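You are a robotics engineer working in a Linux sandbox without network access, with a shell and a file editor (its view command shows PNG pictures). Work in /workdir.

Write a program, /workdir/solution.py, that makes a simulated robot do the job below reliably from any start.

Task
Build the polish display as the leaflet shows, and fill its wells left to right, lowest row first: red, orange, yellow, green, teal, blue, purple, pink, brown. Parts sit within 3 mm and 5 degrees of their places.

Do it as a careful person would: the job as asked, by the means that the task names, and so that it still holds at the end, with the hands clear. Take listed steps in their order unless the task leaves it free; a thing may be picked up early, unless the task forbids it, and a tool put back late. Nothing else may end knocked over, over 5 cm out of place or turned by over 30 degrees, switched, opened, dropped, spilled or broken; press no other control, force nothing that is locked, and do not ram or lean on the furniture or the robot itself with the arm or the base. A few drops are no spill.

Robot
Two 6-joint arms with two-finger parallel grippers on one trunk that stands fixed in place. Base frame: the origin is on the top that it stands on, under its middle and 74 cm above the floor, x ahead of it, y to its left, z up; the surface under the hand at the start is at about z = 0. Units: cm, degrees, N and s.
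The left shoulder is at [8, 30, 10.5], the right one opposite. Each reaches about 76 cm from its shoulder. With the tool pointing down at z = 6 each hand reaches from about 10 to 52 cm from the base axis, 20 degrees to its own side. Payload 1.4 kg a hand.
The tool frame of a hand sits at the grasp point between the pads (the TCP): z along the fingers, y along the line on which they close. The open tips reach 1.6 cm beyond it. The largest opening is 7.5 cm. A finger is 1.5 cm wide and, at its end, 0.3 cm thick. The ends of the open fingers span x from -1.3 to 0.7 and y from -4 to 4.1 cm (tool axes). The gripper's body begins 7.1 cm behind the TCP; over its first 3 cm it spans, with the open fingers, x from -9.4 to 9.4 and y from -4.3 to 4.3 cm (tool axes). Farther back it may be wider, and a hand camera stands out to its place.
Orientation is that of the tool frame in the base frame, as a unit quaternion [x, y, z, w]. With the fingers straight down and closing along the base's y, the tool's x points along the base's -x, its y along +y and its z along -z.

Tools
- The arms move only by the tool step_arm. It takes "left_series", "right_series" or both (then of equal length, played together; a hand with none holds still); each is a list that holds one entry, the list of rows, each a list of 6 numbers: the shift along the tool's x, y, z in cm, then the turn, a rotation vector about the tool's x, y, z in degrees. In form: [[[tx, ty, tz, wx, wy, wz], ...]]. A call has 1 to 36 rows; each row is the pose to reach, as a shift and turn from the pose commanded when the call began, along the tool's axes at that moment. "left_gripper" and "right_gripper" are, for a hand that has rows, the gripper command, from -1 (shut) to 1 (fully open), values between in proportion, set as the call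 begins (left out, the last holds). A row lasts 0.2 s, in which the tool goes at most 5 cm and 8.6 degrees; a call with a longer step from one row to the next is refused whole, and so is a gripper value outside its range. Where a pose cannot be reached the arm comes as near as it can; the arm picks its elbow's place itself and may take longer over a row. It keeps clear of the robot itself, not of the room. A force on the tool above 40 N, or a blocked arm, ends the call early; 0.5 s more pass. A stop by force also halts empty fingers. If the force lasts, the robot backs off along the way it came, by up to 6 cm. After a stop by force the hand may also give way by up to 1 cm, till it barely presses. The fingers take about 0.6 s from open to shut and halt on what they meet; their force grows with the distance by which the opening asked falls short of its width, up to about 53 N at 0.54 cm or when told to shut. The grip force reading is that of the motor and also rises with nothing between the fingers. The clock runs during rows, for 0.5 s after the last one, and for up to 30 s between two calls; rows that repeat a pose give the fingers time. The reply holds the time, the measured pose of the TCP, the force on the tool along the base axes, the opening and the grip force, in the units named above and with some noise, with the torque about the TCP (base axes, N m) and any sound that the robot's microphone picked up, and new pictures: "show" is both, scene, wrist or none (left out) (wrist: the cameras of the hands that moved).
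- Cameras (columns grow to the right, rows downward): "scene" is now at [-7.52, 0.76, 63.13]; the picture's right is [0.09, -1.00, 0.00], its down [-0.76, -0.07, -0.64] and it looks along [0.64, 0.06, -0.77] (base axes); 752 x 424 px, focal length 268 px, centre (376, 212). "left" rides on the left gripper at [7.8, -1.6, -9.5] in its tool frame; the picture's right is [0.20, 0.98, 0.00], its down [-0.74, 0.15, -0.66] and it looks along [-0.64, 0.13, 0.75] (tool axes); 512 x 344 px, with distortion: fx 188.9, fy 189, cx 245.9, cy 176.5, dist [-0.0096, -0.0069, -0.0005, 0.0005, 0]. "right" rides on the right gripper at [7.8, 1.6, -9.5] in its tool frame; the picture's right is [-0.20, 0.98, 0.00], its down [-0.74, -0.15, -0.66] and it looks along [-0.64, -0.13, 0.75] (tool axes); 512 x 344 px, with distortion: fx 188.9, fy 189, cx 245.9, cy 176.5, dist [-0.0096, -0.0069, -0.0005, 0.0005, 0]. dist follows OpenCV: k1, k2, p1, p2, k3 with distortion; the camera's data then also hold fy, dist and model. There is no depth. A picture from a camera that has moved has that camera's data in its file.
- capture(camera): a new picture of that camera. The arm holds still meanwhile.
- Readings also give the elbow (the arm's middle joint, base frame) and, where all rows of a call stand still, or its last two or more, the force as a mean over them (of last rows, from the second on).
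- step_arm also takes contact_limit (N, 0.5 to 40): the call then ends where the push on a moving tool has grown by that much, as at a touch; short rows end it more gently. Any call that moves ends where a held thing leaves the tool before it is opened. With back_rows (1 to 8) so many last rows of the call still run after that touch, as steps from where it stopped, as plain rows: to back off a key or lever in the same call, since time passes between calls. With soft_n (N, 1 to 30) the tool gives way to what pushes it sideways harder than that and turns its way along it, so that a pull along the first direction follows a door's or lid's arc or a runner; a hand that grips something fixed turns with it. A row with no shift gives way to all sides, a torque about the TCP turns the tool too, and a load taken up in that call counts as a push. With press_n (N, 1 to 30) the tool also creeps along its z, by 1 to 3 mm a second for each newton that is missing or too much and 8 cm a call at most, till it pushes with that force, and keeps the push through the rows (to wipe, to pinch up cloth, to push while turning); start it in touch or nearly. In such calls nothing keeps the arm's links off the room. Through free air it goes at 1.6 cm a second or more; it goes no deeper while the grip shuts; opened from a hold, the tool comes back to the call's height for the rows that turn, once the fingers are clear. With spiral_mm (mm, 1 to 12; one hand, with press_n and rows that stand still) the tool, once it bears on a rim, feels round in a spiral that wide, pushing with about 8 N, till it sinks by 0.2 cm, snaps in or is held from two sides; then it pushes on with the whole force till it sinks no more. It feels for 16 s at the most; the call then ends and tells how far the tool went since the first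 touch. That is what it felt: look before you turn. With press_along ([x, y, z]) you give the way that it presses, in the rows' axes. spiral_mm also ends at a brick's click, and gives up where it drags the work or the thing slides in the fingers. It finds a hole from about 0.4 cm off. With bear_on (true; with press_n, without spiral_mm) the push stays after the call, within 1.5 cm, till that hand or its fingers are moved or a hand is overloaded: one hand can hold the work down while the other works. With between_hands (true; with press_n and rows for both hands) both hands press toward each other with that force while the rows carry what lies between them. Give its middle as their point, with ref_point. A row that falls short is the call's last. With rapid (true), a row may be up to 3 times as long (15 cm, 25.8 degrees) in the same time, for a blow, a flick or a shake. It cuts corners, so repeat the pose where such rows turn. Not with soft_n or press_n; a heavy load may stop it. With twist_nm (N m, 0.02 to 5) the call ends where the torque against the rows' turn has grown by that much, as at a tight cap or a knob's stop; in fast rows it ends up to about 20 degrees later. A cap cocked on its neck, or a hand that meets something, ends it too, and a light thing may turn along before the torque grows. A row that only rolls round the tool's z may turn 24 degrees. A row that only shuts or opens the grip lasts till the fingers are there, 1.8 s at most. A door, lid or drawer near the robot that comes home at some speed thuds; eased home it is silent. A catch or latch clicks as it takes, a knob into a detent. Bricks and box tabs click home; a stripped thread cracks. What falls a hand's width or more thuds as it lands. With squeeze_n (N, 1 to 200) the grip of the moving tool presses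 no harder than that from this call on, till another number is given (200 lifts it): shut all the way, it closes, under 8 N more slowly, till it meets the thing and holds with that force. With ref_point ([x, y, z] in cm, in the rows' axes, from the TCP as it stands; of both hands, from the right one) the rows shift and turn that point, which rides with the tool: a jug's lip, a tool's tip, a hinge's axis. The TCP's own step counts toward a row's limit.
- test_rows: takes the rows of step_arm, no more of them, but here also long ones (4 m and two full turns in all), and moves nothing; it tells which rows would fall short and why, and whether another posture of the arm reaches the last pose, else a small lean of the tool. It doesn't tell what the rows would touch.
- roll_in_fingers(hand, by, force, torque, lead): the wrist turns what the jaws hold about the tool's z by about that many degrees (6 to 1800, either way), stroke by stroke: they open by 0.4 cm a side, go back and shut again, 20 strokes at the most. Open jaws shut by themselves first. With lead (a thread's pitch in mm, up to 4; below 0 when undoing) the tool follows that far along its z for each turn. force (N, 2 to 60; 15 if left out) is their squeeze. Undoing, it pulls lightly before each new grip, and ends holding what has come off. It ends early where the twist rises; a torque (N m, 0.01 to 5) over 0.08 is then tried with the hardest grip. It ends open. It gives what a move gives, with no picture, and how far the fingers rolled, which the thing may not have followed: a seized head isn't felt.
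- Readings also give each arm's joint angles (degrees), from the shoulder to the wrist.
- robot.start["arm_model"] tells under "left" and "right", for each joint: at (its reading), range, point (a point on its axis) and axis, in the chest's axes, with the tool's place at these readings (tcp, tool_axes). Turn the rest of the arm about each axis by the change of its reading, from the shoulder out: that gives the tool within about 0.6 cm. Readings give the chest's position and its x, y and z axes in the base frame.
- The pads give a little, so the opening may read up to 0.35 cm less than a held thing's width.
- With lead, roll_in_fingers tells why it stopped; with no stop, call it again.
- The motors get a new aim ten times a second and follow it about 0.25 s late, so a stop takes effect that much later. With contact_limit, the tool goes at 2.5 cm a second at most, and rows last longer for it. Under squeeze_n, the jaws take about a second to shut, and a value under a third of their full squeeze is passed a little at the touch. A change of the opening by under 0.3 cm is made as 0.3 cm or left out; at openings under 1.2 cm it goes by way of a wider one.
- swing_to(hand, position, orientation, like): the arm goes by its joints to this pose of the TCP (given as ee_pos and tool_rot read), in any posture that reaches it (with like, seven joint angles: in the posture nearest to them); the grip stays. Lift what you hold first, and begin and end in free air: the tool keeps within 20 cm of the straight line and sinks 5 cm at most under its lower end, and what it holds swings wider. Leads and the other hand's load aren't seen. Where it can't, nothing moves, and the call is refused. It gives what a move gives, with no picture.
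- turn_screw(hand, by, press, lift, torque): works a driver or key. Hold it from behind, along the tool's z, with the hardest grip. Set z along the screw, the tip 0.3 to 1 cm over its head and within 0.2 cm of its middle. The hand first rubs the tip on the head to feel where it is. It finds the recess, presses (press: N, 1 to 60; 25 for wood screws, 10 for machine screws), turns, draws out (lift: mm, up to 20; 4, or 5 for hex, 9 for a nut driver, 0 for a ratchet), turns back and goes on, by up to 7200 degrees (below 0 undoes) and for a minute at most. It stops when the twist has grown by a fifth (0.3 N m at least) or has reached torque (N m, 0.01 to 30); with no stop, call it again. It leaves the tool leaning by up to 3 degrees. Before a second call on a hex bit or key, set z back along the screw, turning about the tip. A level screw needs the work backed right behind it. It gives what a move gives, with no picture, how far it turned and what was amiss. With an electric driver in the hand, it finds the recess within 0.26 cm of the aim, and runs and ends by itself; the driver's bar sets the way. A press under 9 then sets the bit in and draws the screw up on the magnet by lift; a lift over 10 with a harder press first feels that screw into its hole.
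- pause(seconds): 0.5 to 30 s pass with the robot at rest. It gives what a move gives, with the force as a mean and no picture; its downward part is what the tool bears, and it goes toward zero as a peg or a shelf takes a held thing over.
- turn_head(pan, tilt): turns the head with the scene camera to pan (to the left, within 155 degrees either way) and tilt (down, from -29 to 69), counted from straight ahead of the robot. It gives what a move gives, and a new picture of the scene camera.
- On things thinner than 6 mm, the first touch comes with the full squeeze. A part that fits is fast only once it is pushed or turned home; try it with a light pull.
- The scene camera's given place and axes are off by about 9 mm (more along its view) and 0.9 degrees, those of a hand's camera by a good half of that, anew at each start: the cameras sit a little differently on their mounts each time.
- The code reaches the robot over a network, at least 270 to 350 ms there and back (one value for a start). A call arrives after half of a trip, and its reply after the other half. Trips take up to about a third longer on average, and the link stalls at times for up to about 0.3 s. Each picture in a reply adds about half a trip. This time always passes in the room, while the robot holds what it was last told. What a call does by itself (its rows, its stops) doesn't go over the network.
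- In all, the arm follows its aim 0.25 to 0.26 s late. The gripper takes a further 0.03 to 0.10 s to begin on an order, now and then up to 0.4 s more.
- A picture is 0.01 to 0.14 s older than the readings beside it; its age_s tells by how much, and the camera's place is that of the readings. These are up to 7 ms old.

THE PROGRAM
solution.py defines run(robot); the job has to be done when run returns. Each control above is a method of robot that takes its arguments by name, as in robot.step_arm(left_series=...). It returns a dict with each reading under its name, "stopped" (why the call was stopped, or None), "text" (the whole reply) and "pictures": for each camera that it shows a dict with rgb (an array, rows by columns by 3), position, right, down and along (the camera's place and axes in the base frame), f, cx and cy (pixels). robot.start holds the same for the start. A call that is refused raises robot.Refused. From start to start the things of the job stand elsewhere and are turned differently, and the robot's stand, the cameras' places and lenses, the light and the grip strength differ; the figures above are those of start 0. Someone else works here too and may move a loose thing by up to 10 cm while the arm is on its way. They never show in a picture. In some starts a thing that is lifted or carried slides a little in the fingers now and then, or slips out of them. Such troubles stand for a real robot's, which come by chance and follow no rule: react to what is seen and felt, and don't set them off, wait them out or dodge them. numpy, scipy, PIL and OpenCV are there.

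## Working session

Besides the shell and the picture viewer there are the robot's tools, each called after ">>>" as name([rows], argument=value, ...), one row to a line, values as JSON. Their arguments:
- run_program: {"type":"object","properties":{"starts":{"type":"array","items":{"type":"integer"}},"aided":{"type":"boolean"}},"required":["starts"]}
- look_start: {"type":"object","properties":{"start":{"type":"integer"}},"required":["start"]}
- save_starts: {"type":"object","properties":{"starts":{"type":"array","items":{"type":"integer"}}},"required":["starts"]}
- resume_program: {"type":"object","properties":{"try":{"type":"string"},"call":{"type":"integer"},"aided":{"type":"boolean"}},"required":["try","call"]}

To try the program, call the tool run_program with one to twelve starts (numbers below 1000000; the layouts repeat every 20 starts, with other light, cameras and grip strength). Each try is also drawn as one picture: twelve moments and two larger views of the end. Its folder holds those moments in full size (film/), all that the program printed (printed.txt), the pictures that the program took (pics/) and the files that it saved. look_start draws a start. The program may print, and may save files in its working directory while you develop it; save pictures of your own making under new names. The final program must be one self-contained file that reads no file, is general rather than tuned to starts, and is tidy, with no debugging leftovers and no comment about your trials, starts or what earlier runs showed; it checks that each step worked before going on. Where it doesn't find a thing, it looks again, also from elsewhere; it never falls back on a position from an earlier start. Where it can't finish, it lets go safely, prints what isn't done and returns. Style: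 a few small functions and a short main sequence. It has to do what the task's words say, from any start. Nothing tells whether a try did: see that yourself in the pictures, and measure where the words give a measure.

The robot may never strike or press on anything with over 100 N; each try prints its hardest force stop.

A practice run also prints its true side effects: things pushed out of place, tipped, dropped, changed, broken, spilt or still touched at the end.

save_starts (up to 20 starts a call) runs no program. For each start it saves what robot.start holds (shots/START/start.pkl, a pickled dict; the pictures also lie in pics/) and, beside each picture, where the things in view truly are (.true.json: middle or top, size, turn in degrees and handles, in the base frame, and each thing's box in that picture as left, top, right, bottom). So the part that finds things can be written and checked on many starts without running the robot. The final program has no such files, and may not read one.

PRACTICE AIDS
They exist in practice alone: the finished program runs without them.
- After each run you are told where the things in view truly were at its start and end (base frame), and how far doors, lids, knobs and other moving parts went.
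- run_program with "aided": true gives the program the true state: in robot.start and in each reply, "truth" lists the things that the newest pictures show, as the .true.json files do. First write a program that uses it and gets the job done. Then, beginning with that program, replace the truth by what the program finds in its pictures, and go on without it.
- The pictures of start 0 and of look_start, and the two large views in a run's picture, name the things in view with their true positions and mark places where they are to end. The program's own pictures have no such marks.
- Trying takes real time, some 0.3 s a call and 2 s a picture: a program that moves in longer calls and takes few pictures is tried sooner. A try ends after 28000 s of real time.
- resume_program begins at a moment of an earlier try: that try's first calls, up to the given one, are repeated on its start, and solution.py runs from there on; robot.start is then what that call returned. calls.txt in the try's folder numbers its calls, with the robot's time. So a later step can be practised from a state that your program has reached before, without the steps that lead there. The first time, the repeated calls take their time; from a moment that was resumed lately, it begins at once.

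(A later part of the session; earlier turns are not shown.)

```bash
cd /workdir; ls dev dev/src runs; wc -l dev/src/*
```

```text
dev:
base.py
cal_004_start0.pkl
cal_004_start3.pkl
e1.py
e2.py
e3.py
e4.py
fit0.py
kin.py
sheet.py
src
t1.py
t2.py
t3.py
t4.py
t5.py
t6.py
t7.py
t8.py

dev/src:
10_poses.py
20_shapes.py
30_vision.py
40_world.py

runs:
002_start1
003_start0
004_start0
004_start3
005_start0
006_start0
  126 dev/src/10_poses.py
  133 dev/src/20_shapes.py
  184 dev/src/30_vision.py
  160 dev/src/40_world.py
  603 total
```

```bash
cd /workdir; cat dev/src/10_poses.py dev/src/20_shapes.py
```

```text
"""Builds the polish display and fills its wells.

Every part is followed in the pictures by its edges, in one Kalman filter that also learns where the
arms and cameras truly are. Grips, views and paths are planned against that model of the table.
Lengths are in cm. A part's frame lies at the middle of its underside, with x to the back, y to the
left and z up as it sits in the finished display.
"""
import itertools

import cv2
import numpy as np
from scipy.optimize import linear_sum_assignment
from scipy.spatial import ConvexHull
from scipy.spatial.transform import Rotation

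inv, norm = np.linalg.inv, np.linalg.norm
X, Y, Z = np.eye(3)
DEG = np.pi / 180


# ---------------------------------------------------------------- poses

def pose(rotation, position):
    T = np.eye(4)
    T[:3, :3], T[:3, 3] = rotation, position
    return T


def shift(x=0., y=0., z=0.):
    return pose(np.eye(3), (x, y, z))


def turn(axis, degrees):
    """The turn about a unit axis; an array of angles gives an array of poses."""
    a = np.asarray(degrees, float)[..., None, None] * DEG
    K = np.zeros((4, 4))
    K[:3, :3] = np.cross(np.eye(3), axis)
    return np.eye(4) + np.sin(a) * K + (1 - np.cos(a)) * (K @ K)


def about(point, T):
    """The motion T, with its turn taken about the point."""
    return shift(*point) @ T @ shift(*-np.asarray(point, float))


def to_pose(step):
    """The pose of a step: a shift and a rotation vector in radians."""
    return pose(cv2.Rodrigues(np.array(step[3:], float))[0], step[:3])


def to_step(T):
    return np.r_[T[:3, 3], Rotation.from_matrix(T[:3, :3]).as_rotvec()]


def adjoint(T):
    R = T[:3, :3]
    return np.block([[R, np.cross(T[:3, 3], R.T).T], [np.zeros((3, 3)), R]])


def apply(T, points):
    return np.asarray(points, float) @ np.swapaxes(T[..., :3, :3], -1, -2) + (T[..., None, :3, 3] if T.ndim > 2 else T[:3, 3])


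def unit(v):
    return v / (norm(v, axis=-1, keepdims=True) + 1e-12)


def gap(A, B):
    """How far apart two poses are, in cm and in degrees."""
    step = to_step(inv(A) @ B)
    return norm(step[:3]), norm(step[3:]) / DEG


def between(A, B, cm=1., degrees=3.):
    """Poses on the straight way from A to B, without A, in steps no longer than given."""
    step = to_step(inv(A) @ B)
    n = int(max(norm(step[:3]) / cm, norm(step[3:]) / DEG / degrees)) + 1
    return [A @ to_pose(step * i / n) for i in range(1, n + 1)]


def spread(cm, degrees):
    """Six standard deviations of a pose, each given once or for x, y and z."""
    return np.r_[np.ones(3) * cm, np.ones(3) * degrees * DEG]


# ---------------------------------------------------------------- the arms' build

DOWN = turn(Y, 180)
UPPER_ARM, FOREARM, WRIST = 26.4, 25.23, 7.39
LINKS = (shift(6, 0, 10.5), shift(x=2), shift(z=UPPER_ARM), shift(x=FOREARM), shift(z=-WRIST), shift())
AXES = (Z, Y, Y, Y, X, Z)
TOOL = DOWN @ shift(4.4, 0, 16.64)
JOINT_LOW = np.array([-130, -80, -101.7, -164.2, -88, -118])
JOINT_HIGH = np.array([130, 118, 71.2, 11.7, 88, 118])
SHOULDER_Y = 30.


def chain(joints, side):
    """The frames of the six links and of the tool; side is 1 for the left arm and -1 for the right."""
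    frames = [shift(y=side * SHOULDER_Y)]
    for i, (link, axis) in enumerate(zip(LINKS, AXES)):
        frames.append(frames[-1] @ link @ turn(axis, joints[..., i]))
    return frames[1:] + [frames[-1] @ TOOL]


def solve_joints(tool, side):
    """The joint angles of a tool pose or an array of them; NaN where it is out of reach."""
    wrist = tool @ inv(TOOL)
    x, y, z = np.moveaxis(wrist[..., :3, 3] - (6, side * SHOULDER_Y, 10.5), -1, 0)
    heading = np.arctan2(y, x)
    M = turn(Z, -heading / DEG) @ wrist
    lean = np.arctan2(M[..., 0, 2], M[..., 2, 2])
    x, z = np.hypot(x, y) - 2 + WRIST * np.sin(lean), z + WRIST * np.cos(lean)
    with np.errstate(invalid='ignore'):
        bend = np.arccos((x * x + z * z - UPPER_ARM ** 2 - FOREARM ** 2) / (2 * UPPER_ARM * FOREARM))
    shoulder = np.arctan2(x, z) - np.arctan2(FOREARM * np.sin(bend), UPPER_ARM + FOREARM * np.cos(bend))
    elbow = bend - np.pi / 2
    return np.stack([heading, shoulder, elbow, lean - shoulder - elbow, -np.arcsin(np.clip(M[..., 1, 2], -1, 1)),
                     np.arctan2(M[..., 1, 0], M[..., 1, 1])], -1) / DEG


def joint_room(joints):
    """Degrees left to the nearest joint limit."""
    return np.nan_to_num(np.minimum(joints - JOINT_LOW, JOINT_HIGH - joints).min(-1), nan=-99)


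# ---------------------------------------------------------------- shapes

def box(x, y, z):
    """A box from its three ranges; a single number is a size about zero."""
    return np.array([(-r / 2, r / 2) if np.isscalar(r) else r for r in (x, y, z)], float)


def corners(b):
    return np.array(list(itertools.product(*b)))


def planes(points, count=12):
    """The faces of a convex hull as rows (normal, offset), filled up to a fixed count."""
    faces = np.unique(ConvexHull(points).equations.round(5), axis=0)
    return np.resize(faces, (count, 4)) if len(faces) <= count else faces


def spaced(low, high, step):
    return np.linspace(low, high, max(2, int(np.ceil((high - low) / step)) + 1))


def skin(boxes, step=.8):
    """Points all over the faces of boxes."""
    grids = [np.stack(np.meshgrid(*(spaced(*r, step) for r in b), indexing='ij'), -1).reshape(-1, 3) for b in boxes]
    return np.vstack([g[((g == b[:, 0]) | (g == b[:, 1])).any(1)] for g, b in zip(grids, boxes)])


def edge(a, b, face1, face2, radius=0., tone=0, rim=0, step=.3):
    """Points along an edge, as rows: place, direction, the normals of its two faces, its rounding, the index of
    the tone that it bounds, and whether it is a rim (seen on face 1, which is lighter than what lies toward face 2)
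    or shows only as an outline."""
    a, b = np.array(a, float), np.array(b, float)
    n = max(2, round(norm(b - a) / step))
    places = a + (b - a) * ((np.arange(n)[:, None] + 1) / (n + 1))
    return np.c_[places, np.tile(np.r_[unit(b - a), face1, face2, radius, tone, rim], (n, 1))]


def outline(boxes, radius=0., step=.3):
    """The outer edges of boxes that touch each other."""
    rows = []
    for b in boxes:
        for k, s, t in itertools.product(range(3), (0, 1), (0, 1)):
            i, j = (k + 1) % 3, (k + 2) % 3
            ends = np.zeros((2, 3))
            ends[:, k] = b[k] + (radius, -radius)
            ends[:, i], ends[:, j] = b[i, s] - (2 * s - 1) * radius, b[j, t] - (2 * t - 1) * radius
            e = edge(*ends, np.eye(3)[i] * (2 * s - 1), np.eye(3)[j] * (2 * t - 1), radius, step=step)
            touching = sum(((e[:, :3] > o[:, 0] - .1) & (e[:, :3] < o[:, 1] + .1)).all(1) for o in boxes)
            rows.append(e[touching == 1])
    return np.vstack(rows)


def rim(x, y, length, width, z, hole, inset=0., step=.3):
    """The edges of a rectangle on a light top: the top's own border, or that of a darker hole in it."""
    rows = []
    for out, reach, along, half in ((X, length / 2, Y, width / 2), (Y, width / 2, X, length / 2)):
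        for s in (-1, 1):
            middle, run = (x, y, z) + s * reach * out, (half - inset) * along
            rows.append(edge(middle - run, middle + run, Z, -s * out if hole else s * out, rim=1, step=step))
    return np.vstack(rows)


def cylinder(radius, low, high, tone):
    """The outline of an upright cylinder and of its top."""
    rows = [edge((0, 0, low), (0, 0, high), a, b, radius, tone) for a, b in ((X, Y), (Y, -X), (-X, -Y), (-Y, X))]
    for out in turn(Z, np.arange(0, 360, 20))[:, :3, 0]:
        rows.append([np.r_[radius * out + high * Z, np.cross(Z, out), Z, out, 0, tone, 0]])
    return np.vstack(rows)


class Shape:
    def __init__(self, boxes, edges):
        self.boxes, self.edges = np.array(boxes), np.vstack(edges)
        self.planes = np.array([planes(corners(b)) for b in boxes])
        self.skin = skin(boxes)
        self.bounds = np.c_[self.skin.min(0), self.skin.max(0)]
        self.middle = self.bounds.mean(1)


SLOT_Y, SLOT_FLOOR, FOOT_TOP, TRAY_TOP = 8.8, .6, 1.8, .8
TAB_HEIGHT, WELL_FLOOR, SHELF_TOP, BOTTLE_SHOULDER = 1.2, .4, 1.6, 3.2
WELL_Y = (5.2, 0., -5.2)
# The steps of a panel from front to back: middle, length, height, and the length of the tab on it.
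STEPS = ((-8.3, 1.8, 2.2, .8), (-4.9, 5., 3.6, 2.), (.1, 5., 7.1, 2.), (5.1, 5., 10.6, 2.), (8.4, 1.6, 18.9, .8))
PANEL_BOXES = [b for x, length, top, tab in STEPS for b in (
    box((x - length / 2, x + length / 2), .8, (0, top)), box((x - tab / 2, x + tab / 2), .8, (top, top + TAB_HEIGHT)))]
BOTTLE_BODY = box(2.6, 2.6, (0, BOTTLE_SHOULDER))

FOOT = Shape([box(20, 22, (0, FOOT_TOP))],
             [rim(0, 0, 20, 22, FOOT_TOP, False, .6, .8), edge((-9.24, -4.5, FOOT_TOP), (-9.24, 4.5, FOOT_TOP), Z, -X, rim=1, step=.6)]
             + [rim(0, y, 18.44, .84, FOOT_TOP, True, step=.4) for y in (-SLOT_Y, SLOT_Y)])
PANEL = Shape(PANEL_BOXES, [outline(PANEL_BOXES)])
SHELF = Shape([box(4.2, 20.6, (0, SHELF_TOP))],
              [rim(0, 0, 4.2, 20.6, SHELF_TOP, False, .3, .5)] + [rim(0, y, 2.68, 2.68, SHELF_TOP, True, step=.4) for y in WELL_Y]
              + [rim(0, y, 2.06, .86, SHELF_TOP, True) for y in (-SLOT_Y, SLOT_Y)])
RAIL = Shape([box(1.6, 20.6, (0, 1.8))], [outline([box(1.6, 20.6, (0, 1.8))], .08)])
HEADER = Shape([box(1.6, 20.6, (0, 3.6))], [outline([box(1.6, 20.6, (0, 3.6))], .08)])
BOTTLE = Shape([BOTTLE_BODY, box(1.4, 1.4, (BOTTLE_SHOULDER, 6.4))],
               [outline([BOTTLE_BODY], .2, .2), cylinder(.7, BOTTLE_SHOULDER + .3, 6.4, 1)])

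# The finger on the tool's +y side, with its inner face at y = 0, as a tip and a root.
FINGER = (np.array([(.7, 0, 1.55), (.7, .25, 1.55), (-.5, 0, 1.55), (-.5, .25, 1.55),
                    (.7, 0, -1.2), (.7, .65, -1.2), (-3.6, 0, -1.2), (-3.6, .65, -1.2)]),
          np.array([(.7, 0, -1.2), (.7, .65, -1.2), (-3.6, 0, -1.2), (-3.6, .65, -1.2),
                    (.7, .3, -5), (.7, 2.4, -5), (-8.3, .3, -5), (-8.3, 2.4, -5)]))
FINGER_BASE = box((-9.4, .7), (.3, 2.4), (-7.1, -5))
PALM = box((-9.4, .7), 9.4, (-10, -6.1))
FULL_OPENING = 7.5


def finger_skin():
    """Points on the faces of the finger."""
    rows = [skin([FINGER_BASE], 1.1)]
    for part in FINGER:
        for t in np.linspace(0, 1, 5):
            a, b, c, _ = part[:4] + t * (part[4:] - part[:4])
            rows.append([(x, y, a[2]) for x in spaced(c[0], a[0], .9) for y in spaced(a[1], b[1], 1.1)])
    return np.unique(np.vstack(rows).round(2), axis=0)


def balls(a, b, radius):
    """Balls along a line, as rows (middle, radius)."""
    n = int(norm(np.subtract(b, a)) / radius * 1.3) + 2
    return np.c_[np.linspace(a, b, n), np.full(n, radius)]


FINGER_SKIN = finger_skin()
FINGER_PLANES = np.array([planes(p) for p in (*FINGER, corners(FINGER_BASE))])
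# Balls that cover the links, by the index of their frame in chain().
LINK_BALLS = {0: balls((0, 0, -7), (1, 0, 0), 5.5), 1: balls((0, 0, 2), (0, 0, UPPER_ARM), 4.8), 2: balls((0, 0, 1.5), (FOREARM, 0, 0), 4.3),
              3: balls((4, 0, -WRIST), (7.5, 0, -WRIST), 3.8), 5: balls((0, 0, 1), (0, 0, -6), 3.3)}
```

```bash
cd /workdir; cat dev/src/30_vision.py dev/src/40_world.py
```

```text
# ---------------------------------------------------------------- pictures

# Hue in degrees, its tolerance, and the saturation at which a colour begins.
HUES = {'red': (0, 11, .55), 'orange': (22, 8, .66), 'yellow': (51, 8, .62), 'green': (122, 20, .5), 'teal': (183, 16, .5),
        'blue': (228, 16, .5), 'purple': (283, 18, .5), 'pink': (336, 16, .25), 'brown': (22, 13, .55), 'gold': (41, 10, .66)}


def ramp(value, middle, width):
    return np.clip((value - middle) / width + .5, 0, 1)


def sample(image, pixels):
    """The image's values at an array of pixels, zero outside it."""
    flat = pixels.reshape(-1, 2).astype(np.float32)
    rows = np.resize(flat, (len(flat) // 1024 + 1, 1024, 2))
    values = cv2.remap(image, rows, None, cv2.INTER_LINEAR).reshape(-1, *image.shape[2:])
    return values[:len(flat)].reshape(pixels.shape[:-1] + image.shape[2:])


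class Picture:
    def __init__(self, data, camera):
        self.camera = camera
        self.focal, self.centre = np.array([data['f'], data.get('fy', data['f'])]), np.array([data['cx'], data['cy']])
        self.distortion = np.array(data.get('dist', np.zeros(5)), float)
        rgb = data['rgb'].astype(np.float32)
        self.size = np.array(rgb.shape[1::-1])
        plain = rgb[(rgb.min(2) > .72 * rgb.max(2)) & (rgb.min(2) > 60)]
        cast = np.median(plain / plain.mean(1, keepdims=True), 0) if len(plain) > 500 else 1
        self.rgb = (rgb / cast * 200 / np.percentile(rgb.mean(2), 97)).astype(np.float32)
        self.hsv = cv2.cvtColor(self.rgb, cv2.COLOR_RGB2HSV)
        self.cache = {}

    def project(self, points):
        """The pixels of points in the camera's frame."""
        x, y = np.moveaxis(points[..., :2] / np.maximum(points[..., 2:], .5), -1, 0)
        k1, k2, p1, p2, k3 = self.distortion
        r = np.minimum(x * x + y * y, 3.5)
        scale = 1 + r * (k1 + r * (k2 + r * k3))
        bent = x * scale + 2 * p1 * x * y + p2 * (r + 2 * x * x), y * scale + p1 * (r + 2 * y * y) + 2 * p2 * x * y
        return np.stack(bent, -1) * self.focal + self.centre

    def rays(self, pixels):
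        flat = cv2.undistortPoints(((pixels - self.centre) / self.focal).reshape(-1, 1, 2), np.eye(3), self.distortion)
        return np.c_[flat[:, 0], np.ones(len(flat))]

    def contains(self, points, border=3):
        pixels = self.project(points)
        return (pixels > border).all(-1) & (pixels < self.size - 1 - border).all(-1) & (points[..., 2] > 2)

    def tone(self, name):
        """How much each pixel has of a tone, from 0 to about 1."""
        if name not in self.cache:
            hue, saturation, value = np.moveaxis(self.hsv, 2, 0)
            if name == 'white':
                amount = self.rgb.min(2) / 160
            elif name == 'black':
                amount = 1 - self.rgb[..., 1] / 130
            else:
                middle, tolerance, least = HUES[name]
                off = np.abs((hue - middle + 180) % 360 - 180)
                amount = ramp(-off, -tolerance, tolerance) * ramp(saturation, least, .25) * ramp(value, 30, 30)
                if name in ('brown', 'orange'):
                    amount = amount * ramp(value * (1 if name == 'orange' else -1), 115 if name == 'orange' else -115, 50)
            self.cache[name] = amount.astype(np.float32)
        return self.cache[name]

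    def slopes(self, name, blur):
        """The gradient of a tone, or with no name of the colours, scaled so that a step of 1 gives about 1."""
        if (name, blur) not in self.cache:
            image = cv2.GaussianBlur(self.tone(name) if name else self.rgb / 200, (0, 0), blur)
            self.cache[name, blur] = [cv2.Sobel(image, -1, *d) * np.hypot(blur, .8) * .31 for d in ((1, 0), (0, 1))]
        return self.cache[name, blur]

    def slope(self, name, blur, pixels, normals):
        du, dv = (sample(image, pixels) for image in self.slopes(name, blur))
        return du * normals[..., 0] + dv * normals[..., 1] if name else du * normals[..., :1] + dv * normals[..., 1:]


def hidden(eye, points, solids):
    """Which points lie in or behind convex solids, given by their planes."""
    at_eye = solids[..., :3] @ eye + solids[..., 3]
    rate = (solids[..., :3] @ (points - eye).T).astype(np.float32)
    with np.errstate(divide='ignore', invalid='ignore'):
        crossing = -at_eye[..., None].astype(np.float32) / rate
    enter = np.where(rate < 0, crossing, 0).max(1)
    leave = np.where(rate >= 0, crossing, 1).min(1)
    return ((np.maximum(enter, 0) < np.minimum(leave, 1))).any(0)


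def grown(solids, margin):
    return solids - (0, 0, 0, margin)


def seen_edges(shape, eye):
    """The edge points of a shape that show from the eye: place, direction, way toward more of the tone, tone index."""
    e = shape.edges
    place, along, face1, face2, radius, is_rim = e[:, :3], e[:, 3:6], e[:, 6:9], e[:, 9:12], e[:, 12:13], e[:, 14] > 0
    view = unit(eye - place)
    facing1, facing2 = (face1 * view).sum(1), (face2 * view).sum(1)
    out = unit(np.cross(along, view))
    out *= np.sign((out * (face1 + face2)).sum(1))[:, None]
    out[is_rim] = face2[is_rim]
    place = place + radius * out
    shows = np.where(is_rim, facing1 > .15, facing1 * facing2 < 0) & (np.abs((along * view).sum(1)) < .97)
    shows[shows] = ~hidden(eye, place[shows] + .03 * out[shows], grown(shape.planes, -.05 - .6 * radius.max()))
    return np.c_[place, along, -out, e[:, 13]][shows]


class EdgeFit:
    """Fits the pose of a shape before a camera to one picture, from a guess and its covariance."""

    def __init__(self, picture, edges, tones, guess, covariance):
        self.picture, self.tones, self.guess, self.covariance = picture, tones, guess, covariance
        pixels = picture.project(apply(guess, edges[:, :3]))
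        self.edges = edges[np.unique(np.c_[pixels // 2.5, edges[:, 6:9].round()], axis=0, return_index=True)[1]]

    def lay(self, step):
        """The edges' pixels, their normals and the pixels' derivatives by a further step."""
        T, project, places = self.guess @ to_pose(step), self.picture.project, self.edges[:, :3]
        points = apply(T, places)
        pixels = project(points)
        by_shift = np.stack([(project(points + .01 * d) - pixels) * 100 for d in T[:3, :3].T], -1)
        along, inward = (np.einsum('nij,nj->ni', by_shift, self.edges[:, k:k + 3]) for k in (3, 6))
        normals = unit(along[:, ::-1] * (1, -1))
        normals *= np.sign((normals * inward).sum(1))[:, None]
        return pixels, normals, np.concatenate([by_shift, np.cross(places[:, None], by_shift)], -1)

    def tone_slope(self, blur, pixels, normals):
        slope = np.zeros(pixels.shape[:-1], np.float32)
        for index, tone in enumerate(self.tones):
            these = self.edges[:, 9] == index
            if these.any():
                slope[these] = self.picture.slope(tone, blur, pixels[these], normals[these, None])
        return slope

    def starts(self):
        """The likeliest few steps, found by drawing from the covariance and closing in."""
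        pixels, normals, derivative = self.lay(np.zeros(6))
        root = np.linalg.cholesky(self.covariance + np.eye(6) * 1e-12)
        moves = derivative @ root
        doubt = np.sqrt((moves ** 2).sum((1, 2)).mean())
        if doubt < 1.2:
            return [np.zeros(6)]
        random = np.random.default_rng(0)
        draws = random.normal(size=(int(min(2500, 150 * doubt)), 6)) * 1.2
        for blur in (3, 2, 1.2)[int(doubt < 5):]:
            slope = self.tone_slope(blur, pixels[:, None] + np.swapaxes(moves @ draws.T, 1, 2), normals)
            best = draws[np.argsort(.3 * (draws ** 2).sum(1) - np.tanh(slope * 5).sum(0))[:25]]
            draws = np.vstack([best, best[random.integers(25, size=500)] + random.normal(size=(500, 6)) * min(.5, .8 * blur / doubt)])
        return [root @ draw for draw in best[[0, 2, 8]]]

    def offsets(self, pixels, normals, reach):
        """How far along each normal the picture's edge lies, and how clear it is (0 to 1)."""
        d = np.arange(-reach - 1, reach + 1.1, .5)
        line = pixels[:, None] + d[:, None] * normals[:, None]
        slope = self.tone_slope(.7, line, normals)
        strength = slope if self.tones[0] in ('white', 'black') else norm(self.picture.slope(None, .7, line, normals[:, None]), axis=-1)
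        before, peak, after = strength[:, :-4], strength[:, 2:-2], strength[:, 4:]
        is_peak = (peak >= strength[:, 1:-3]) & (peak > strength[:, 3:-1])
        clear = np.minimum(slope[:, 2:-2], peak * 2) * is_peak
        pick = np.arange(len(pixels)), (clear * np.exp(-.5 * (d[2:-2] / reach) ** 2)).argmax(1)
        fine = .5 * (before - after)[pick] / np.minimum((before - 2 * peak + after)[pick], -1e-6)
        return d[2:-2][pick[1]] + np.clip(fine, -.5, .5), ramp(clear[pick], .11, .14)

    def settle(self, step):
        """From a first step: the share of the edges found, and the fit's information matrix and vector."""
        prior = inv(self.covariance + np.eye(6) * 1e-12)
        for reach in (3.5, 2.5, 2, 1.5):
            pixels, normals, derivative = self.lay(step)
            offset, clear = self.offsets(pixels, normals, reach)
            rows = np.einsum('ni,nij->nj', normals, derivative)
            target = offset + rows @ step
            for _ in range(3):
                miss = target - rows @ step
                weight = clear / (1 + (miss / (.4 * reach)) ** 2) ** 2 / .6 ** 2
                information, vector = rows.T @ (rows * weight[:, None]), rows.T @ (weight * target)
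                step = np.linalg.solve(information + prior, vector)
        found = (clear > .2) & (np.abs(target - rows @ step) < 1)
        return found.mean() - .3 * step @ prior @ step / len(found), information, vector, step

    def best(self):
        return max((self.settle(step) for step in self.starts()), key=lambda fit: fit[0])


# ---------------------------------------------------------------- the estimate of where everything is

class Filter:
    """One Kalman filter over the errors of all frames."""

    def __init__(self):
        self.covariance, self.blocks = np.zeros((0, 0)), []

    def add(self, owner, deviations):
        n, m = len(self.covariance), len(deviations)
        self.covariance = np.pad(self.covariance, (0, m))
        self.covariance[n:, n:] = np.diag(deviations ** 2)
        self.blocks.append((owner, slice(n, n + m)))
        return slice(n, n + m)

    def fade(self, block, keep, deviations):
        """Keeps a share of what is known about a block and adds new doubt."""
        keep = np.ones(len(deviations)) * keep
        self.covariance[block] *= keep[:, None]
        self.covariance[:, block] *= keep
        self.covariance[block, block] += np.diag(deviations ** 2)

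    def relation(self, frame, base):
        """The pose of a frame in a base, its derivative by the errors, and its covariance."""
        T = frame.pose()
        derivative = adjoint(inv(T)) @ (frame.twists() - base.twists())
        return inv(base.pose()) @ T, derivative, derivative @ self.covariance @ derivative.T

    def correct(self, derivative, information, vector):
        cross = self.covariance @ derivative.T
        gain = cross @ inv(np.eye(6) + information @ derivative @ cross)
        self.covariance -= gain @ information @ cross.T
        self.covariance = (self.covariance + self.covariance.T) / 2
        for owner, block in self.blocks:
            owner.nudge((gain @ vector)[block])

    def tie(self, frame, base, wanted, deviations):
        """Takes it as measured that a frame has the wanted pose in a base."""
        T, derivative, _ = self.relation(frame, base)
        information = np.diag(deviations ** -2.)
        self.correct(derivative, information, information @ to_step(inv(T) @ wanted))


class Ground:
    """The robot's base frame."""

    def __init__(self, filter):
        self.filter = filter

    def pose(self):
        return np.eye(4)

    def twists(self):
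        return np.zeros((6, len(self.filter.covariance)))


class Frame:
    """An uncertain pose that rides on a parent."""

    def __init__(self, parent, local, deviations):
        self.filter, self.parent, self.local = parent.filter, parent, local
        self.block = self.filter.add(self, deviations)

    def pose(self):
        return self.parent.pose() @ self.local

    def twists(self):
        twists = self.parent.twists()
        twists[:, self.block] += adjoint(self.pose())
        return twists

    def nudge(self, step):
        self.local = self.local @ to_pose(step)

    def loosen(self, deviations):
        self.filter.fade(self.block, 1, deviations)

    def reset(self, parent, local, deviations):
        self.parent, self.local = parent, local
        self.filter.fade(self.block, 0, deviations)

    def attach(self, parent):
        """Lets the frame ride on another parent from where it is."""
        self.local, derivative, _ = self.filter.relation(self, parent)
        self.parent, covariance = parent, self.filter.covariance
        covariance[self.block] = derivative @ covariance
        covariance[:, self.block] = covariance @ derivative.T


class Thing(Frame):
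    def __init__(self, name, shape, tones, parent, local, deviations):
        super().__init__(parent, local, deviations)
        self.name, self.shape, self.tones = name, shape, tones

    def solids(self):
        return self.shape.planes @ inv(self.pose())

    def middle(self):
        return apply(self.pose(), self.shape.middle)


class Hand:
    """The true pose of a tool: its reading, with each joint off by an offset, a sag under weight and some play."""
    OFFSET = np.array([.7, .7, .9, 2., 2.2, 2.5])
    SAG = np.array([0, .03, .15, .2, .55, 1.])
    PLAY = np.array([.09, .05, .07, .1, .12, .18])
    MASSES = ((1, (0, 0, 13), 1.2), (2, (13, 0, 0), 1.), (3, (2, 0, -4), .4), (4, (0, 0, 0), .4), (6, (-3, 0, -9), .8))

    def __init__(self, ground, side):
        self.filter, self.side = ground.filter, side
        self.stand = Frame(ground, shift(6, side * SHOULDER_Y), spread(.15, .2))
        self.errors = np.r_[np.zeros(6), self.SAG, np.zeros(6)]
        self.block = self.filter.add(self, np.r_[self.OFFSET, self.SAG * .6, self.PLAY])
        self.joints = None

    def take(self, reading):
        """Takes a new reading of the tool's pose; the play is drawn anew in the joints that have moved."""
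        joints = solve_joints(reading, self.side)
        if self.joints is not None:
            keep = np.exp(-np.abs(joints - self.joints) / 2.5)
            self.errors[12:] *= keep
            self.filter.fade(self.block, np.r_[np.ones(12), keep], np.r_[np.zeros(12), self.PLAY * np.sqrt(1 - keep ** 2)])
        self.reading, self.joints, self.mix = reading, joints, self.mixing(joints)

    def mixing(self, joints):
        """The matrix that turns the errors into degrees at each joint."""
        frames, torques = chain(joints, self.side), np.zeros(6)
        for link, point, mass in self.MASSES:
            place = apply(frames[link], point)
            for j in range(min(link + 1, 6)):
                (x, y, _), axis = place - frames[j][:3, 3], frames[j][:3, :3] @ AXES[j]
                torques[j] += .098 * mass * (x * axis[1] - y * axis[0])
        return np.hstack([np.eye(6), np.diag(torques), np.eye(6)])

    def misplacement(self):
        return self.stand.pose() @ shift(-6, -self.side * SHOULDER_Y)

    def frames(self):
        return self.misplacement() @ np.array(chain(self.joints + self.mix @ self.errors, self.side))

    def pose(self):
        return self.frames()[6]

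    def twists(self):
        frames = self.frames()[:6]
        axes = np.einsum('nij,nj->ni', frames[:, :3, :3], AXES)
        twists = self.stand.twists()
        twists[:, self.block] = np.c_[np.cross(frames[:, :3, 3], axes), axes].T @ self.mix * DEG
        return twists

    def nudge(self, step):
        self.errors += step

    def joints_for(self, tool):
        """The joint readings at which the tool truly has this pose, or these poses."""
        joints = solve_joints(inv(self.misplacement()) @ tool, self.side)
        last = joints.reshape(-1, 6)[-1]
        return joints - (self.mix if np.isnan(last).any() else self.mixing(last)) @ self.errors
```

```bash
cd /workdir; cat dev/base.py dev/e4.py; cat dev/sheet.py; cat tab.py; python3 tab.py | head -60
```

```text
LOG = []
class Arm:
    def __init__(s, robot, side):
        s.robot, s.side = robot, side
        s.kin = Kin(robot.start, side); s.read(robot.start); s.cmd = s.T.copy()
    def read(s, r):
        s.r = r
        s.T = pose(Rot.from_quat(r[s.side + '_tool_rot']).as_matrix(), r[s.side + '_ee_pos'])
        s.q = np.array(r[s.side + '_joint angles'])[JO]
        s.F = np.array(r[s.side + '_wrist_force']); s.width = r[s.side + '_width']
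    def play(s, poses, grip=None, **kw):
        rows = []
        for G in poses:
            D = inv(s.cmd) @ G
            rows.append([float(x) for x in np.r_[D[:3, 3], rotvec(D[:3, :3])]])
        kw[s.side + '_series'] = [rows]
        if grip is not None: kw[s.side + '_gripper'] = grip
        r = s.robot.step_arm(**kw); s.read(r); s.cmd = poses[-1].copy()
        LOG.append((s.side, s.cmd.copy(), r))
        if r['stopped']: print('STOPPED', r['stopped']); s.cmd = s.T.copy()
        return r
    def line(s, G, step=3., hold=0, **kw):
        D = rotvec(G[:3, :3] @ s.cmd[:3, :3].T); d = G[:3, 3] - s.cmd[:3, 3]
        n = int(max(np.linalg.norm(d) / step, np.linalg.norm(D) / 7)) + 1
        return s.play([pose(rot(D, i / n) @ s.cmd[:3, :3], s.cmd[:3, 3] + d * i / n) for i in range(1, n + 1)] + [G] * hold, **kw)
    def joint(s, G, **kw):
        q0, _ = s.kin.ik(s.cmd, s.q); q1, m = s.kin.ik(G, q0)
        if m < 0: print('UNREACHABLE', G[:3, 3], q1); return
        for n in range(1, 37):
            P = [s.kin.fk(q0 + (q1 - q0) * i / n)[0] for i in range(n + 1)]
            if all(np.linalg.norm((inv(a) @ b)[:3, 3]) < 4 and np.linalg.norm(rotvec((inv(a) @ b)[:3, :3])) < 8 for a, b in zip(P, P[1:])): break
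        return s.play(P[1:-1] + [G], **kw)
    def say(s, tag=''):
        print(tag, s.side, 'cmd', s.cmd[:3, 3], 'err', s.T[:3, 3] - s.cmd[:3, 3], rotvec(s.T[:3, :3] @ s.cmd[:3, :3].T), 'F', s.F, 'w', s.width, 't', s.r['clock'])
np.set_printoptions(precision=2, suppress=True, linewidth=150)
def run(robot):
    L, R = Arm(robot, 'left'), Arm(robot, 'right')
    rng = np.random.default_rng(0)
    def cap(c): LOG.append((c, None, robot.capture(camera=c)))
    def aim(a, target, cam, spread, zmin=6, ok=lambda G: True):
        M = inv(Arm(robot, a.side).T) @ pose(np.c_[tuple(robot.start['pictures'][a.side][k] for k in ('right', 'down', 'along'))], robot.start['pictures'][a.side]['position'])
        best = None
        for i in range(1500):
            c = np.array(cam) + rng.normal(size=3) * spread; d = target - c; yaw = np.degrees(np.arctan2(d[1], d[0])) + rng.uniform(-35, 35)
            G = tool((0, 0, 0), yaw, rng.uniform(10, 85)); G[:3, :3] = rot(np.r_[d[:2], 0] / np.linalg.norm(d[:2]), rng.uniform(-40, 40)) @ G[:3, :3]
            G[:3, 3] = c - G[:3, :3] @ M[:3, 3]
            v = (inv(G @ M) @ np.r_[target, 1])[:3]; v = v[:2] / v[2]
            cost = np.linalg.norm(v - [0, -.5]) + .02 * np.linalg.norm(c - cam)
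            if G[2, 3] > zmin and (best is None or cost < best[0]) and ok(G) and a.kin.ik(G, a.q)[1] > 2: best = cost, G
        print(best[0], best[1][:3, 3]); a.joint(best[1]); a.line(a.cmd, hold=1, show='wrist')
    L.joint(tool((36, 24, 18), 0, 20))
    for cam in ((30, 20, 16), (33, 22, 20), (24, 22, 16), (28, 18, 24)):
        aim(L, np.array([30., 42, 8]), cam, 1.5, 12, lambda G: G[1, 3] < 35)
    L.joint(tool((34, 16, 16), 0, 20))
    R.joint(tool((30, -20, 20), 30, 30))
    L.joint(tool((32, 14, 8), 0, 0))
    aim(R, np.array([34., 14, 15]), (32, -16, 24), 2, 14)
    for yaw, pitch, z in ((0, 0, 8), (0, 30, 10), (-45, 0, 8), (-90, 0, 8), (-135, 0, 8), (45, 0, 8), (80, 0, 8), (0, -15, 5), (-90, 40, 10)):
        L.joint(tool((32, 10, z), yaw, pitch)); L.line(L.cmd, hold=1, show='wrist'); cap('right')
    pickle.dump((robot.start, LOG), open('log.pkl', 'wb'))
import sys,cv2,numpy as np,glob,os
def sheet(files,out,cols=3,scale=1.0,flip=True,gamma=1.0):
    ims=[]
    for f in files:
        im=cv2.imread(f)
        if flip and im.shape[1]==512: im=cv2.rotate(im,cv2.ROTATE_180)
        if gamma!=1: im=(255*(im/255.)**gamma).astype(np.uint8)
        im=cv2.resize(im,None,fx=scale,fy=scale,interpolation=cv2.INTER_CUBIC)
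        cv2.putText(im,os.path.basename(f)[:-4],(4,16),0,.5,(0,0,255),1); ims.append(im)
    h=max(i.shape[0] for i in ims); w=max(i.shape[1] for i in ims)
    ims=[cv2.copyMakeBorder(i,0,h-i.shape[0],0,w-i.shape[1],0) for i in ims]
    while len(ims)%cols: ims.append(ims[0]*0)
    cv2.imwrite(out,np.vstack([np.hstack(ims[i:i+cols]) for i in range(0,len(ims),cols)]))
if __name__=='__main__':
    cols,scale,gamma=int(sys.argv[1]),float(sys.argv[2]),float(sys.argv[3])
    sheet(sys.argv[4:],'/workdir/pics/a.png',cols,scale,True,gamma)
import json,glob
for s in range(20):
    T={}
    for c in ['scene','left','right']:
        for t in json.load(open(f'shots/{s}/pics/000_{c}.true.json'))['things']:
            T[(t['name'],tuple(t['centre']))]=t
    print('--- start',s)
    for k in sorted(T):
        t=T[k]; print('  %-26s'%t['name'],t['centre'],t['size'],t['yaw'],t['tilt'],{a:b for a,b in t.items() if a not in('name','centre','size','yaw','tilt','box','foot_top_z')} or '')
--- start 0
  gold front rail            [29.7, 32.5, 1.7] [20.6, 1.6, 1.8] -4.0 0 
  marble display foot        [34.3, 9.0, 0.9] [22.0, 20.0, 1.8] -90.0 0 
  square blue gel bottle     [42.5, -24.2, 4.0] [2.6, 2.6, 6.4] -90.0 0 
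  square brown gel bottle    [24.7, -20.2, 4.0] [2.6, 2.6, 6.4] 47.0 0 
  square green gel bottle    [39.4, -30.3, 4.0] [2.6, 2.6, 6.4] -123.0 0 
  square orange gel bottle   [30.6, -31.0, 4.0] [2.6, 2.6, 6.4] -173.0 0 
  square pink gel bottle     [32.1, -24.2, 4.0] [2.6, 2.6, 6.4] -90.0 0 
  square purple gel bottle   [53.3, -38.4, 1.3] [2.6, 2.6, 6.4] -118.0 91 
  square red gel bottle      [37.3, -24.2, 4.0] [2.6, 2.6, 6.4] -90.0 0 
  square teal gel bottle     [16.5, -13.1, 3.2] [2.6, 2.6, 6.4] -173.0 0 
  square yellow gel bottle   [49.8, -25.0, 4.0] [2.6, 2.6, 6.4] 151.0 0 
  stepped side panel         [30.3, 42.1, 11.0] [0.8, 18.4, 20.1] -94.0 0 
  stepped side panel         [30.6, 47.5, 11.0] [0.8, 18.4, 20.1] -94.0 0 
  white display shelf        [29.3, 27.0, 1.6] [20.6, 4.2, 1.6] -4.0 0 
  white display shelf        [37.3, -10.0, 1.6] [20.6, 4.2, 1.6] 0.0 0 
  white display shelf        [39.1, -17.8, 1.6] [20.6, 4.2, 1.6] 2.0 0 
--- start 1
  gold front rail            [36.5, 39.0, 1.7] [20.6, 1.6, 1.8] 0.0 0 
  marble display foot        [37.9, 15.2, 0.9] [22.0, 20.0, 1.8] -85.0 0 
  square blue gel bottle     [42.5, -19.2, 4.0] [2.6, 2.6, 6.4] -90.0 0 
  square brown gel bottle    [14.3, -15.8, 3.2] [2.6, 2.6, 6.4] -112.0 0 
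  square green gel bottle    [47.9, -32.3, 1.3] [2.6, 2.6, 6.4] -159.0 91 
  square orange gel bottle   [32.1, -25.4, 4.0] [2.6, 2.6, 6.4] -90.0 0 
  square pink gel bottle     [32.1, -19.2, 4.0] [2.6, 2.6, 6.4] -90.0 0 
  square purple gel bottle   [37.3, -25.4, 4.0] [2.6, 2.6, 6.4] -90.0 0 
  square red gel bottle      [55.1, -26.2, 1.3] [2.6, 2.6, 6.4] 85.0 91 
  square teal gel bottle     [19.5, -11.0, 3.2] [2.6, 2.6, 6.4] 6.0 0 
  square yellow gel bottle   [47.7, -19.2, 4.0] [2.6, 2.6, 6.4] -90.0 0 
  stepped side panel         [36.6, 48.6, 11.0] [0.8, 18.4, 20.1] -90.0 0 
  stepped side panel         [36.7, 54.0, 11.0] [0.8, 18.4, 20.1] -90.0 0 
  white display shelf        [36.4, -2.0, 1.6] [20.6, 4.2, 1.6] 173.0 14 
  white display shelf        [36.5, 33.4, 1.6] [20.6, 4.2, 1.6] 0.0 0 
  white display shelf        [37.3, -12.2, 1.6] [20.6, 4.2, 1.6] 0.0 0 
--- start 2
  gold front rail            [37.3, 29.0, 1.7] [20.6, 1.6, 1.8] 0.0 0 
  marble display foot        [38.4, 5.7, 0.9] [22.0, 20.0, 1.8] -88.0 0 
  square blue gel bottle     [42.5, -29.2, 4.0] [2.6, 2.6, 6.4] -90.0 0 
  square brown gel bottle    [25.8, -41.0, 3.2] [2.6, 2.6, 6.4] 58.0 0 
  square green gel bottle    [42.5, -35.4, 4.0] [2.6, 2.6, 6.4] -90.0 0 
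  square orange gel bottle   [32.1, -35.4, 4.0] [2.6, 2.6, 6.4] -90.0 0 
  square pink gel bottle     [32.1, -29.2, 4.0] [2.6, 2.6, 6.4] -90.0 0 
  square purple gel bottle   [37.3, -35.4, 4.0] [2.6, 2.6, 6.4] -90.0 0 
  square red gel bottle      [54.9, -40.5, 1.3] [2.6, 2.6, 6.4] 143.0 90 
  square teal gel bottle     [18.1, -17.2, 3.2] [2.6, 2.6, 6.4] -27.0 0 
  square yellow gel bottle   [50.0, -27.7, 4.0] [2.6, 2.6, 6.4] -92.0 0 
  stepped side panel         [37.3, 38.6, 11.0] [0.8, 18.4, 20.1] -90.0 0 
  stepped side panel         [37.3, 44.0, 11.0] [0.8, 18.4, 20.1] -90.0 0 
  white display shelf        [37.3, -22.2, 1.6] [20.6, 4.2, 1.6] 0.0 0 
  white display shelf        [37.3, -15.0, 1.6] [20.6, 4.2, 1.6] 0.0 0 
  white display shelf        [39.4, 21.3, 1.6] [20.6, 4.2, 1.6] 179.0 0 
--- start 3
  gold front rail            [34.7, 39.0, 1.7] [20.6, 1.6, 1.8] -1.0 0 
  marble display foot        [38.8, 16.1, 0.9] [22.0, 20.0, 1.8] -96.0 0 
  square blue gel bottle     [41.1, -14.9, 4.0] [2.6, 2.6, 6.4] -86.0 0 
  square brown gel bottle    [12.8, -9.8, 3.2] [2.6, 2.6, 6.4] -11.0 0 
  square green gel bottle    [45.0, -21.7, 4.0] [2.6, 2.6, 6.4] 162.0 0 
  square orange gel bottle   [31.1, -21.7, 4.0] [2.6, 2.6, 6.4] -86.0 0 
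  square pink gel bottle     [30.7, -15.5, 4.0] [2.6, 2.6, 6.4] -86.0 0 
  square purple gel bottle   [34.3, -28.4, 1.3] [2.6, 2.6, 6.4] -14.0 91 Traceback (most recent call last):
  File "/workdir/tab.py", line 9, in <module>
    t=T[k]; print('  %-26s'%t['name'],t['centre'],t['size'],t['yaw'],t['tilt'],{a:b for a,b in t.items() if a not in('name','centre','size','yaw','tilt','box','foot_top_z')} or '')
            ~~~~~^^^^^^^^^^^^^^^^^^^^^^^^^^^^^^^^^^^^^^^^^^^^^^^^^^^^^^^^^^^^^^^^^^^^^^^^^^^^^^^^^^^^^^^^^^^^^^^^^^^^^^^^^^^^^^^^^^^^^^^^^^^^^^^^^^^^^^^^^^^^^^^^^^^^^^^^^^^^^^^^^^^
BrokenPipeError: [Errno 32] Broken pipe
```

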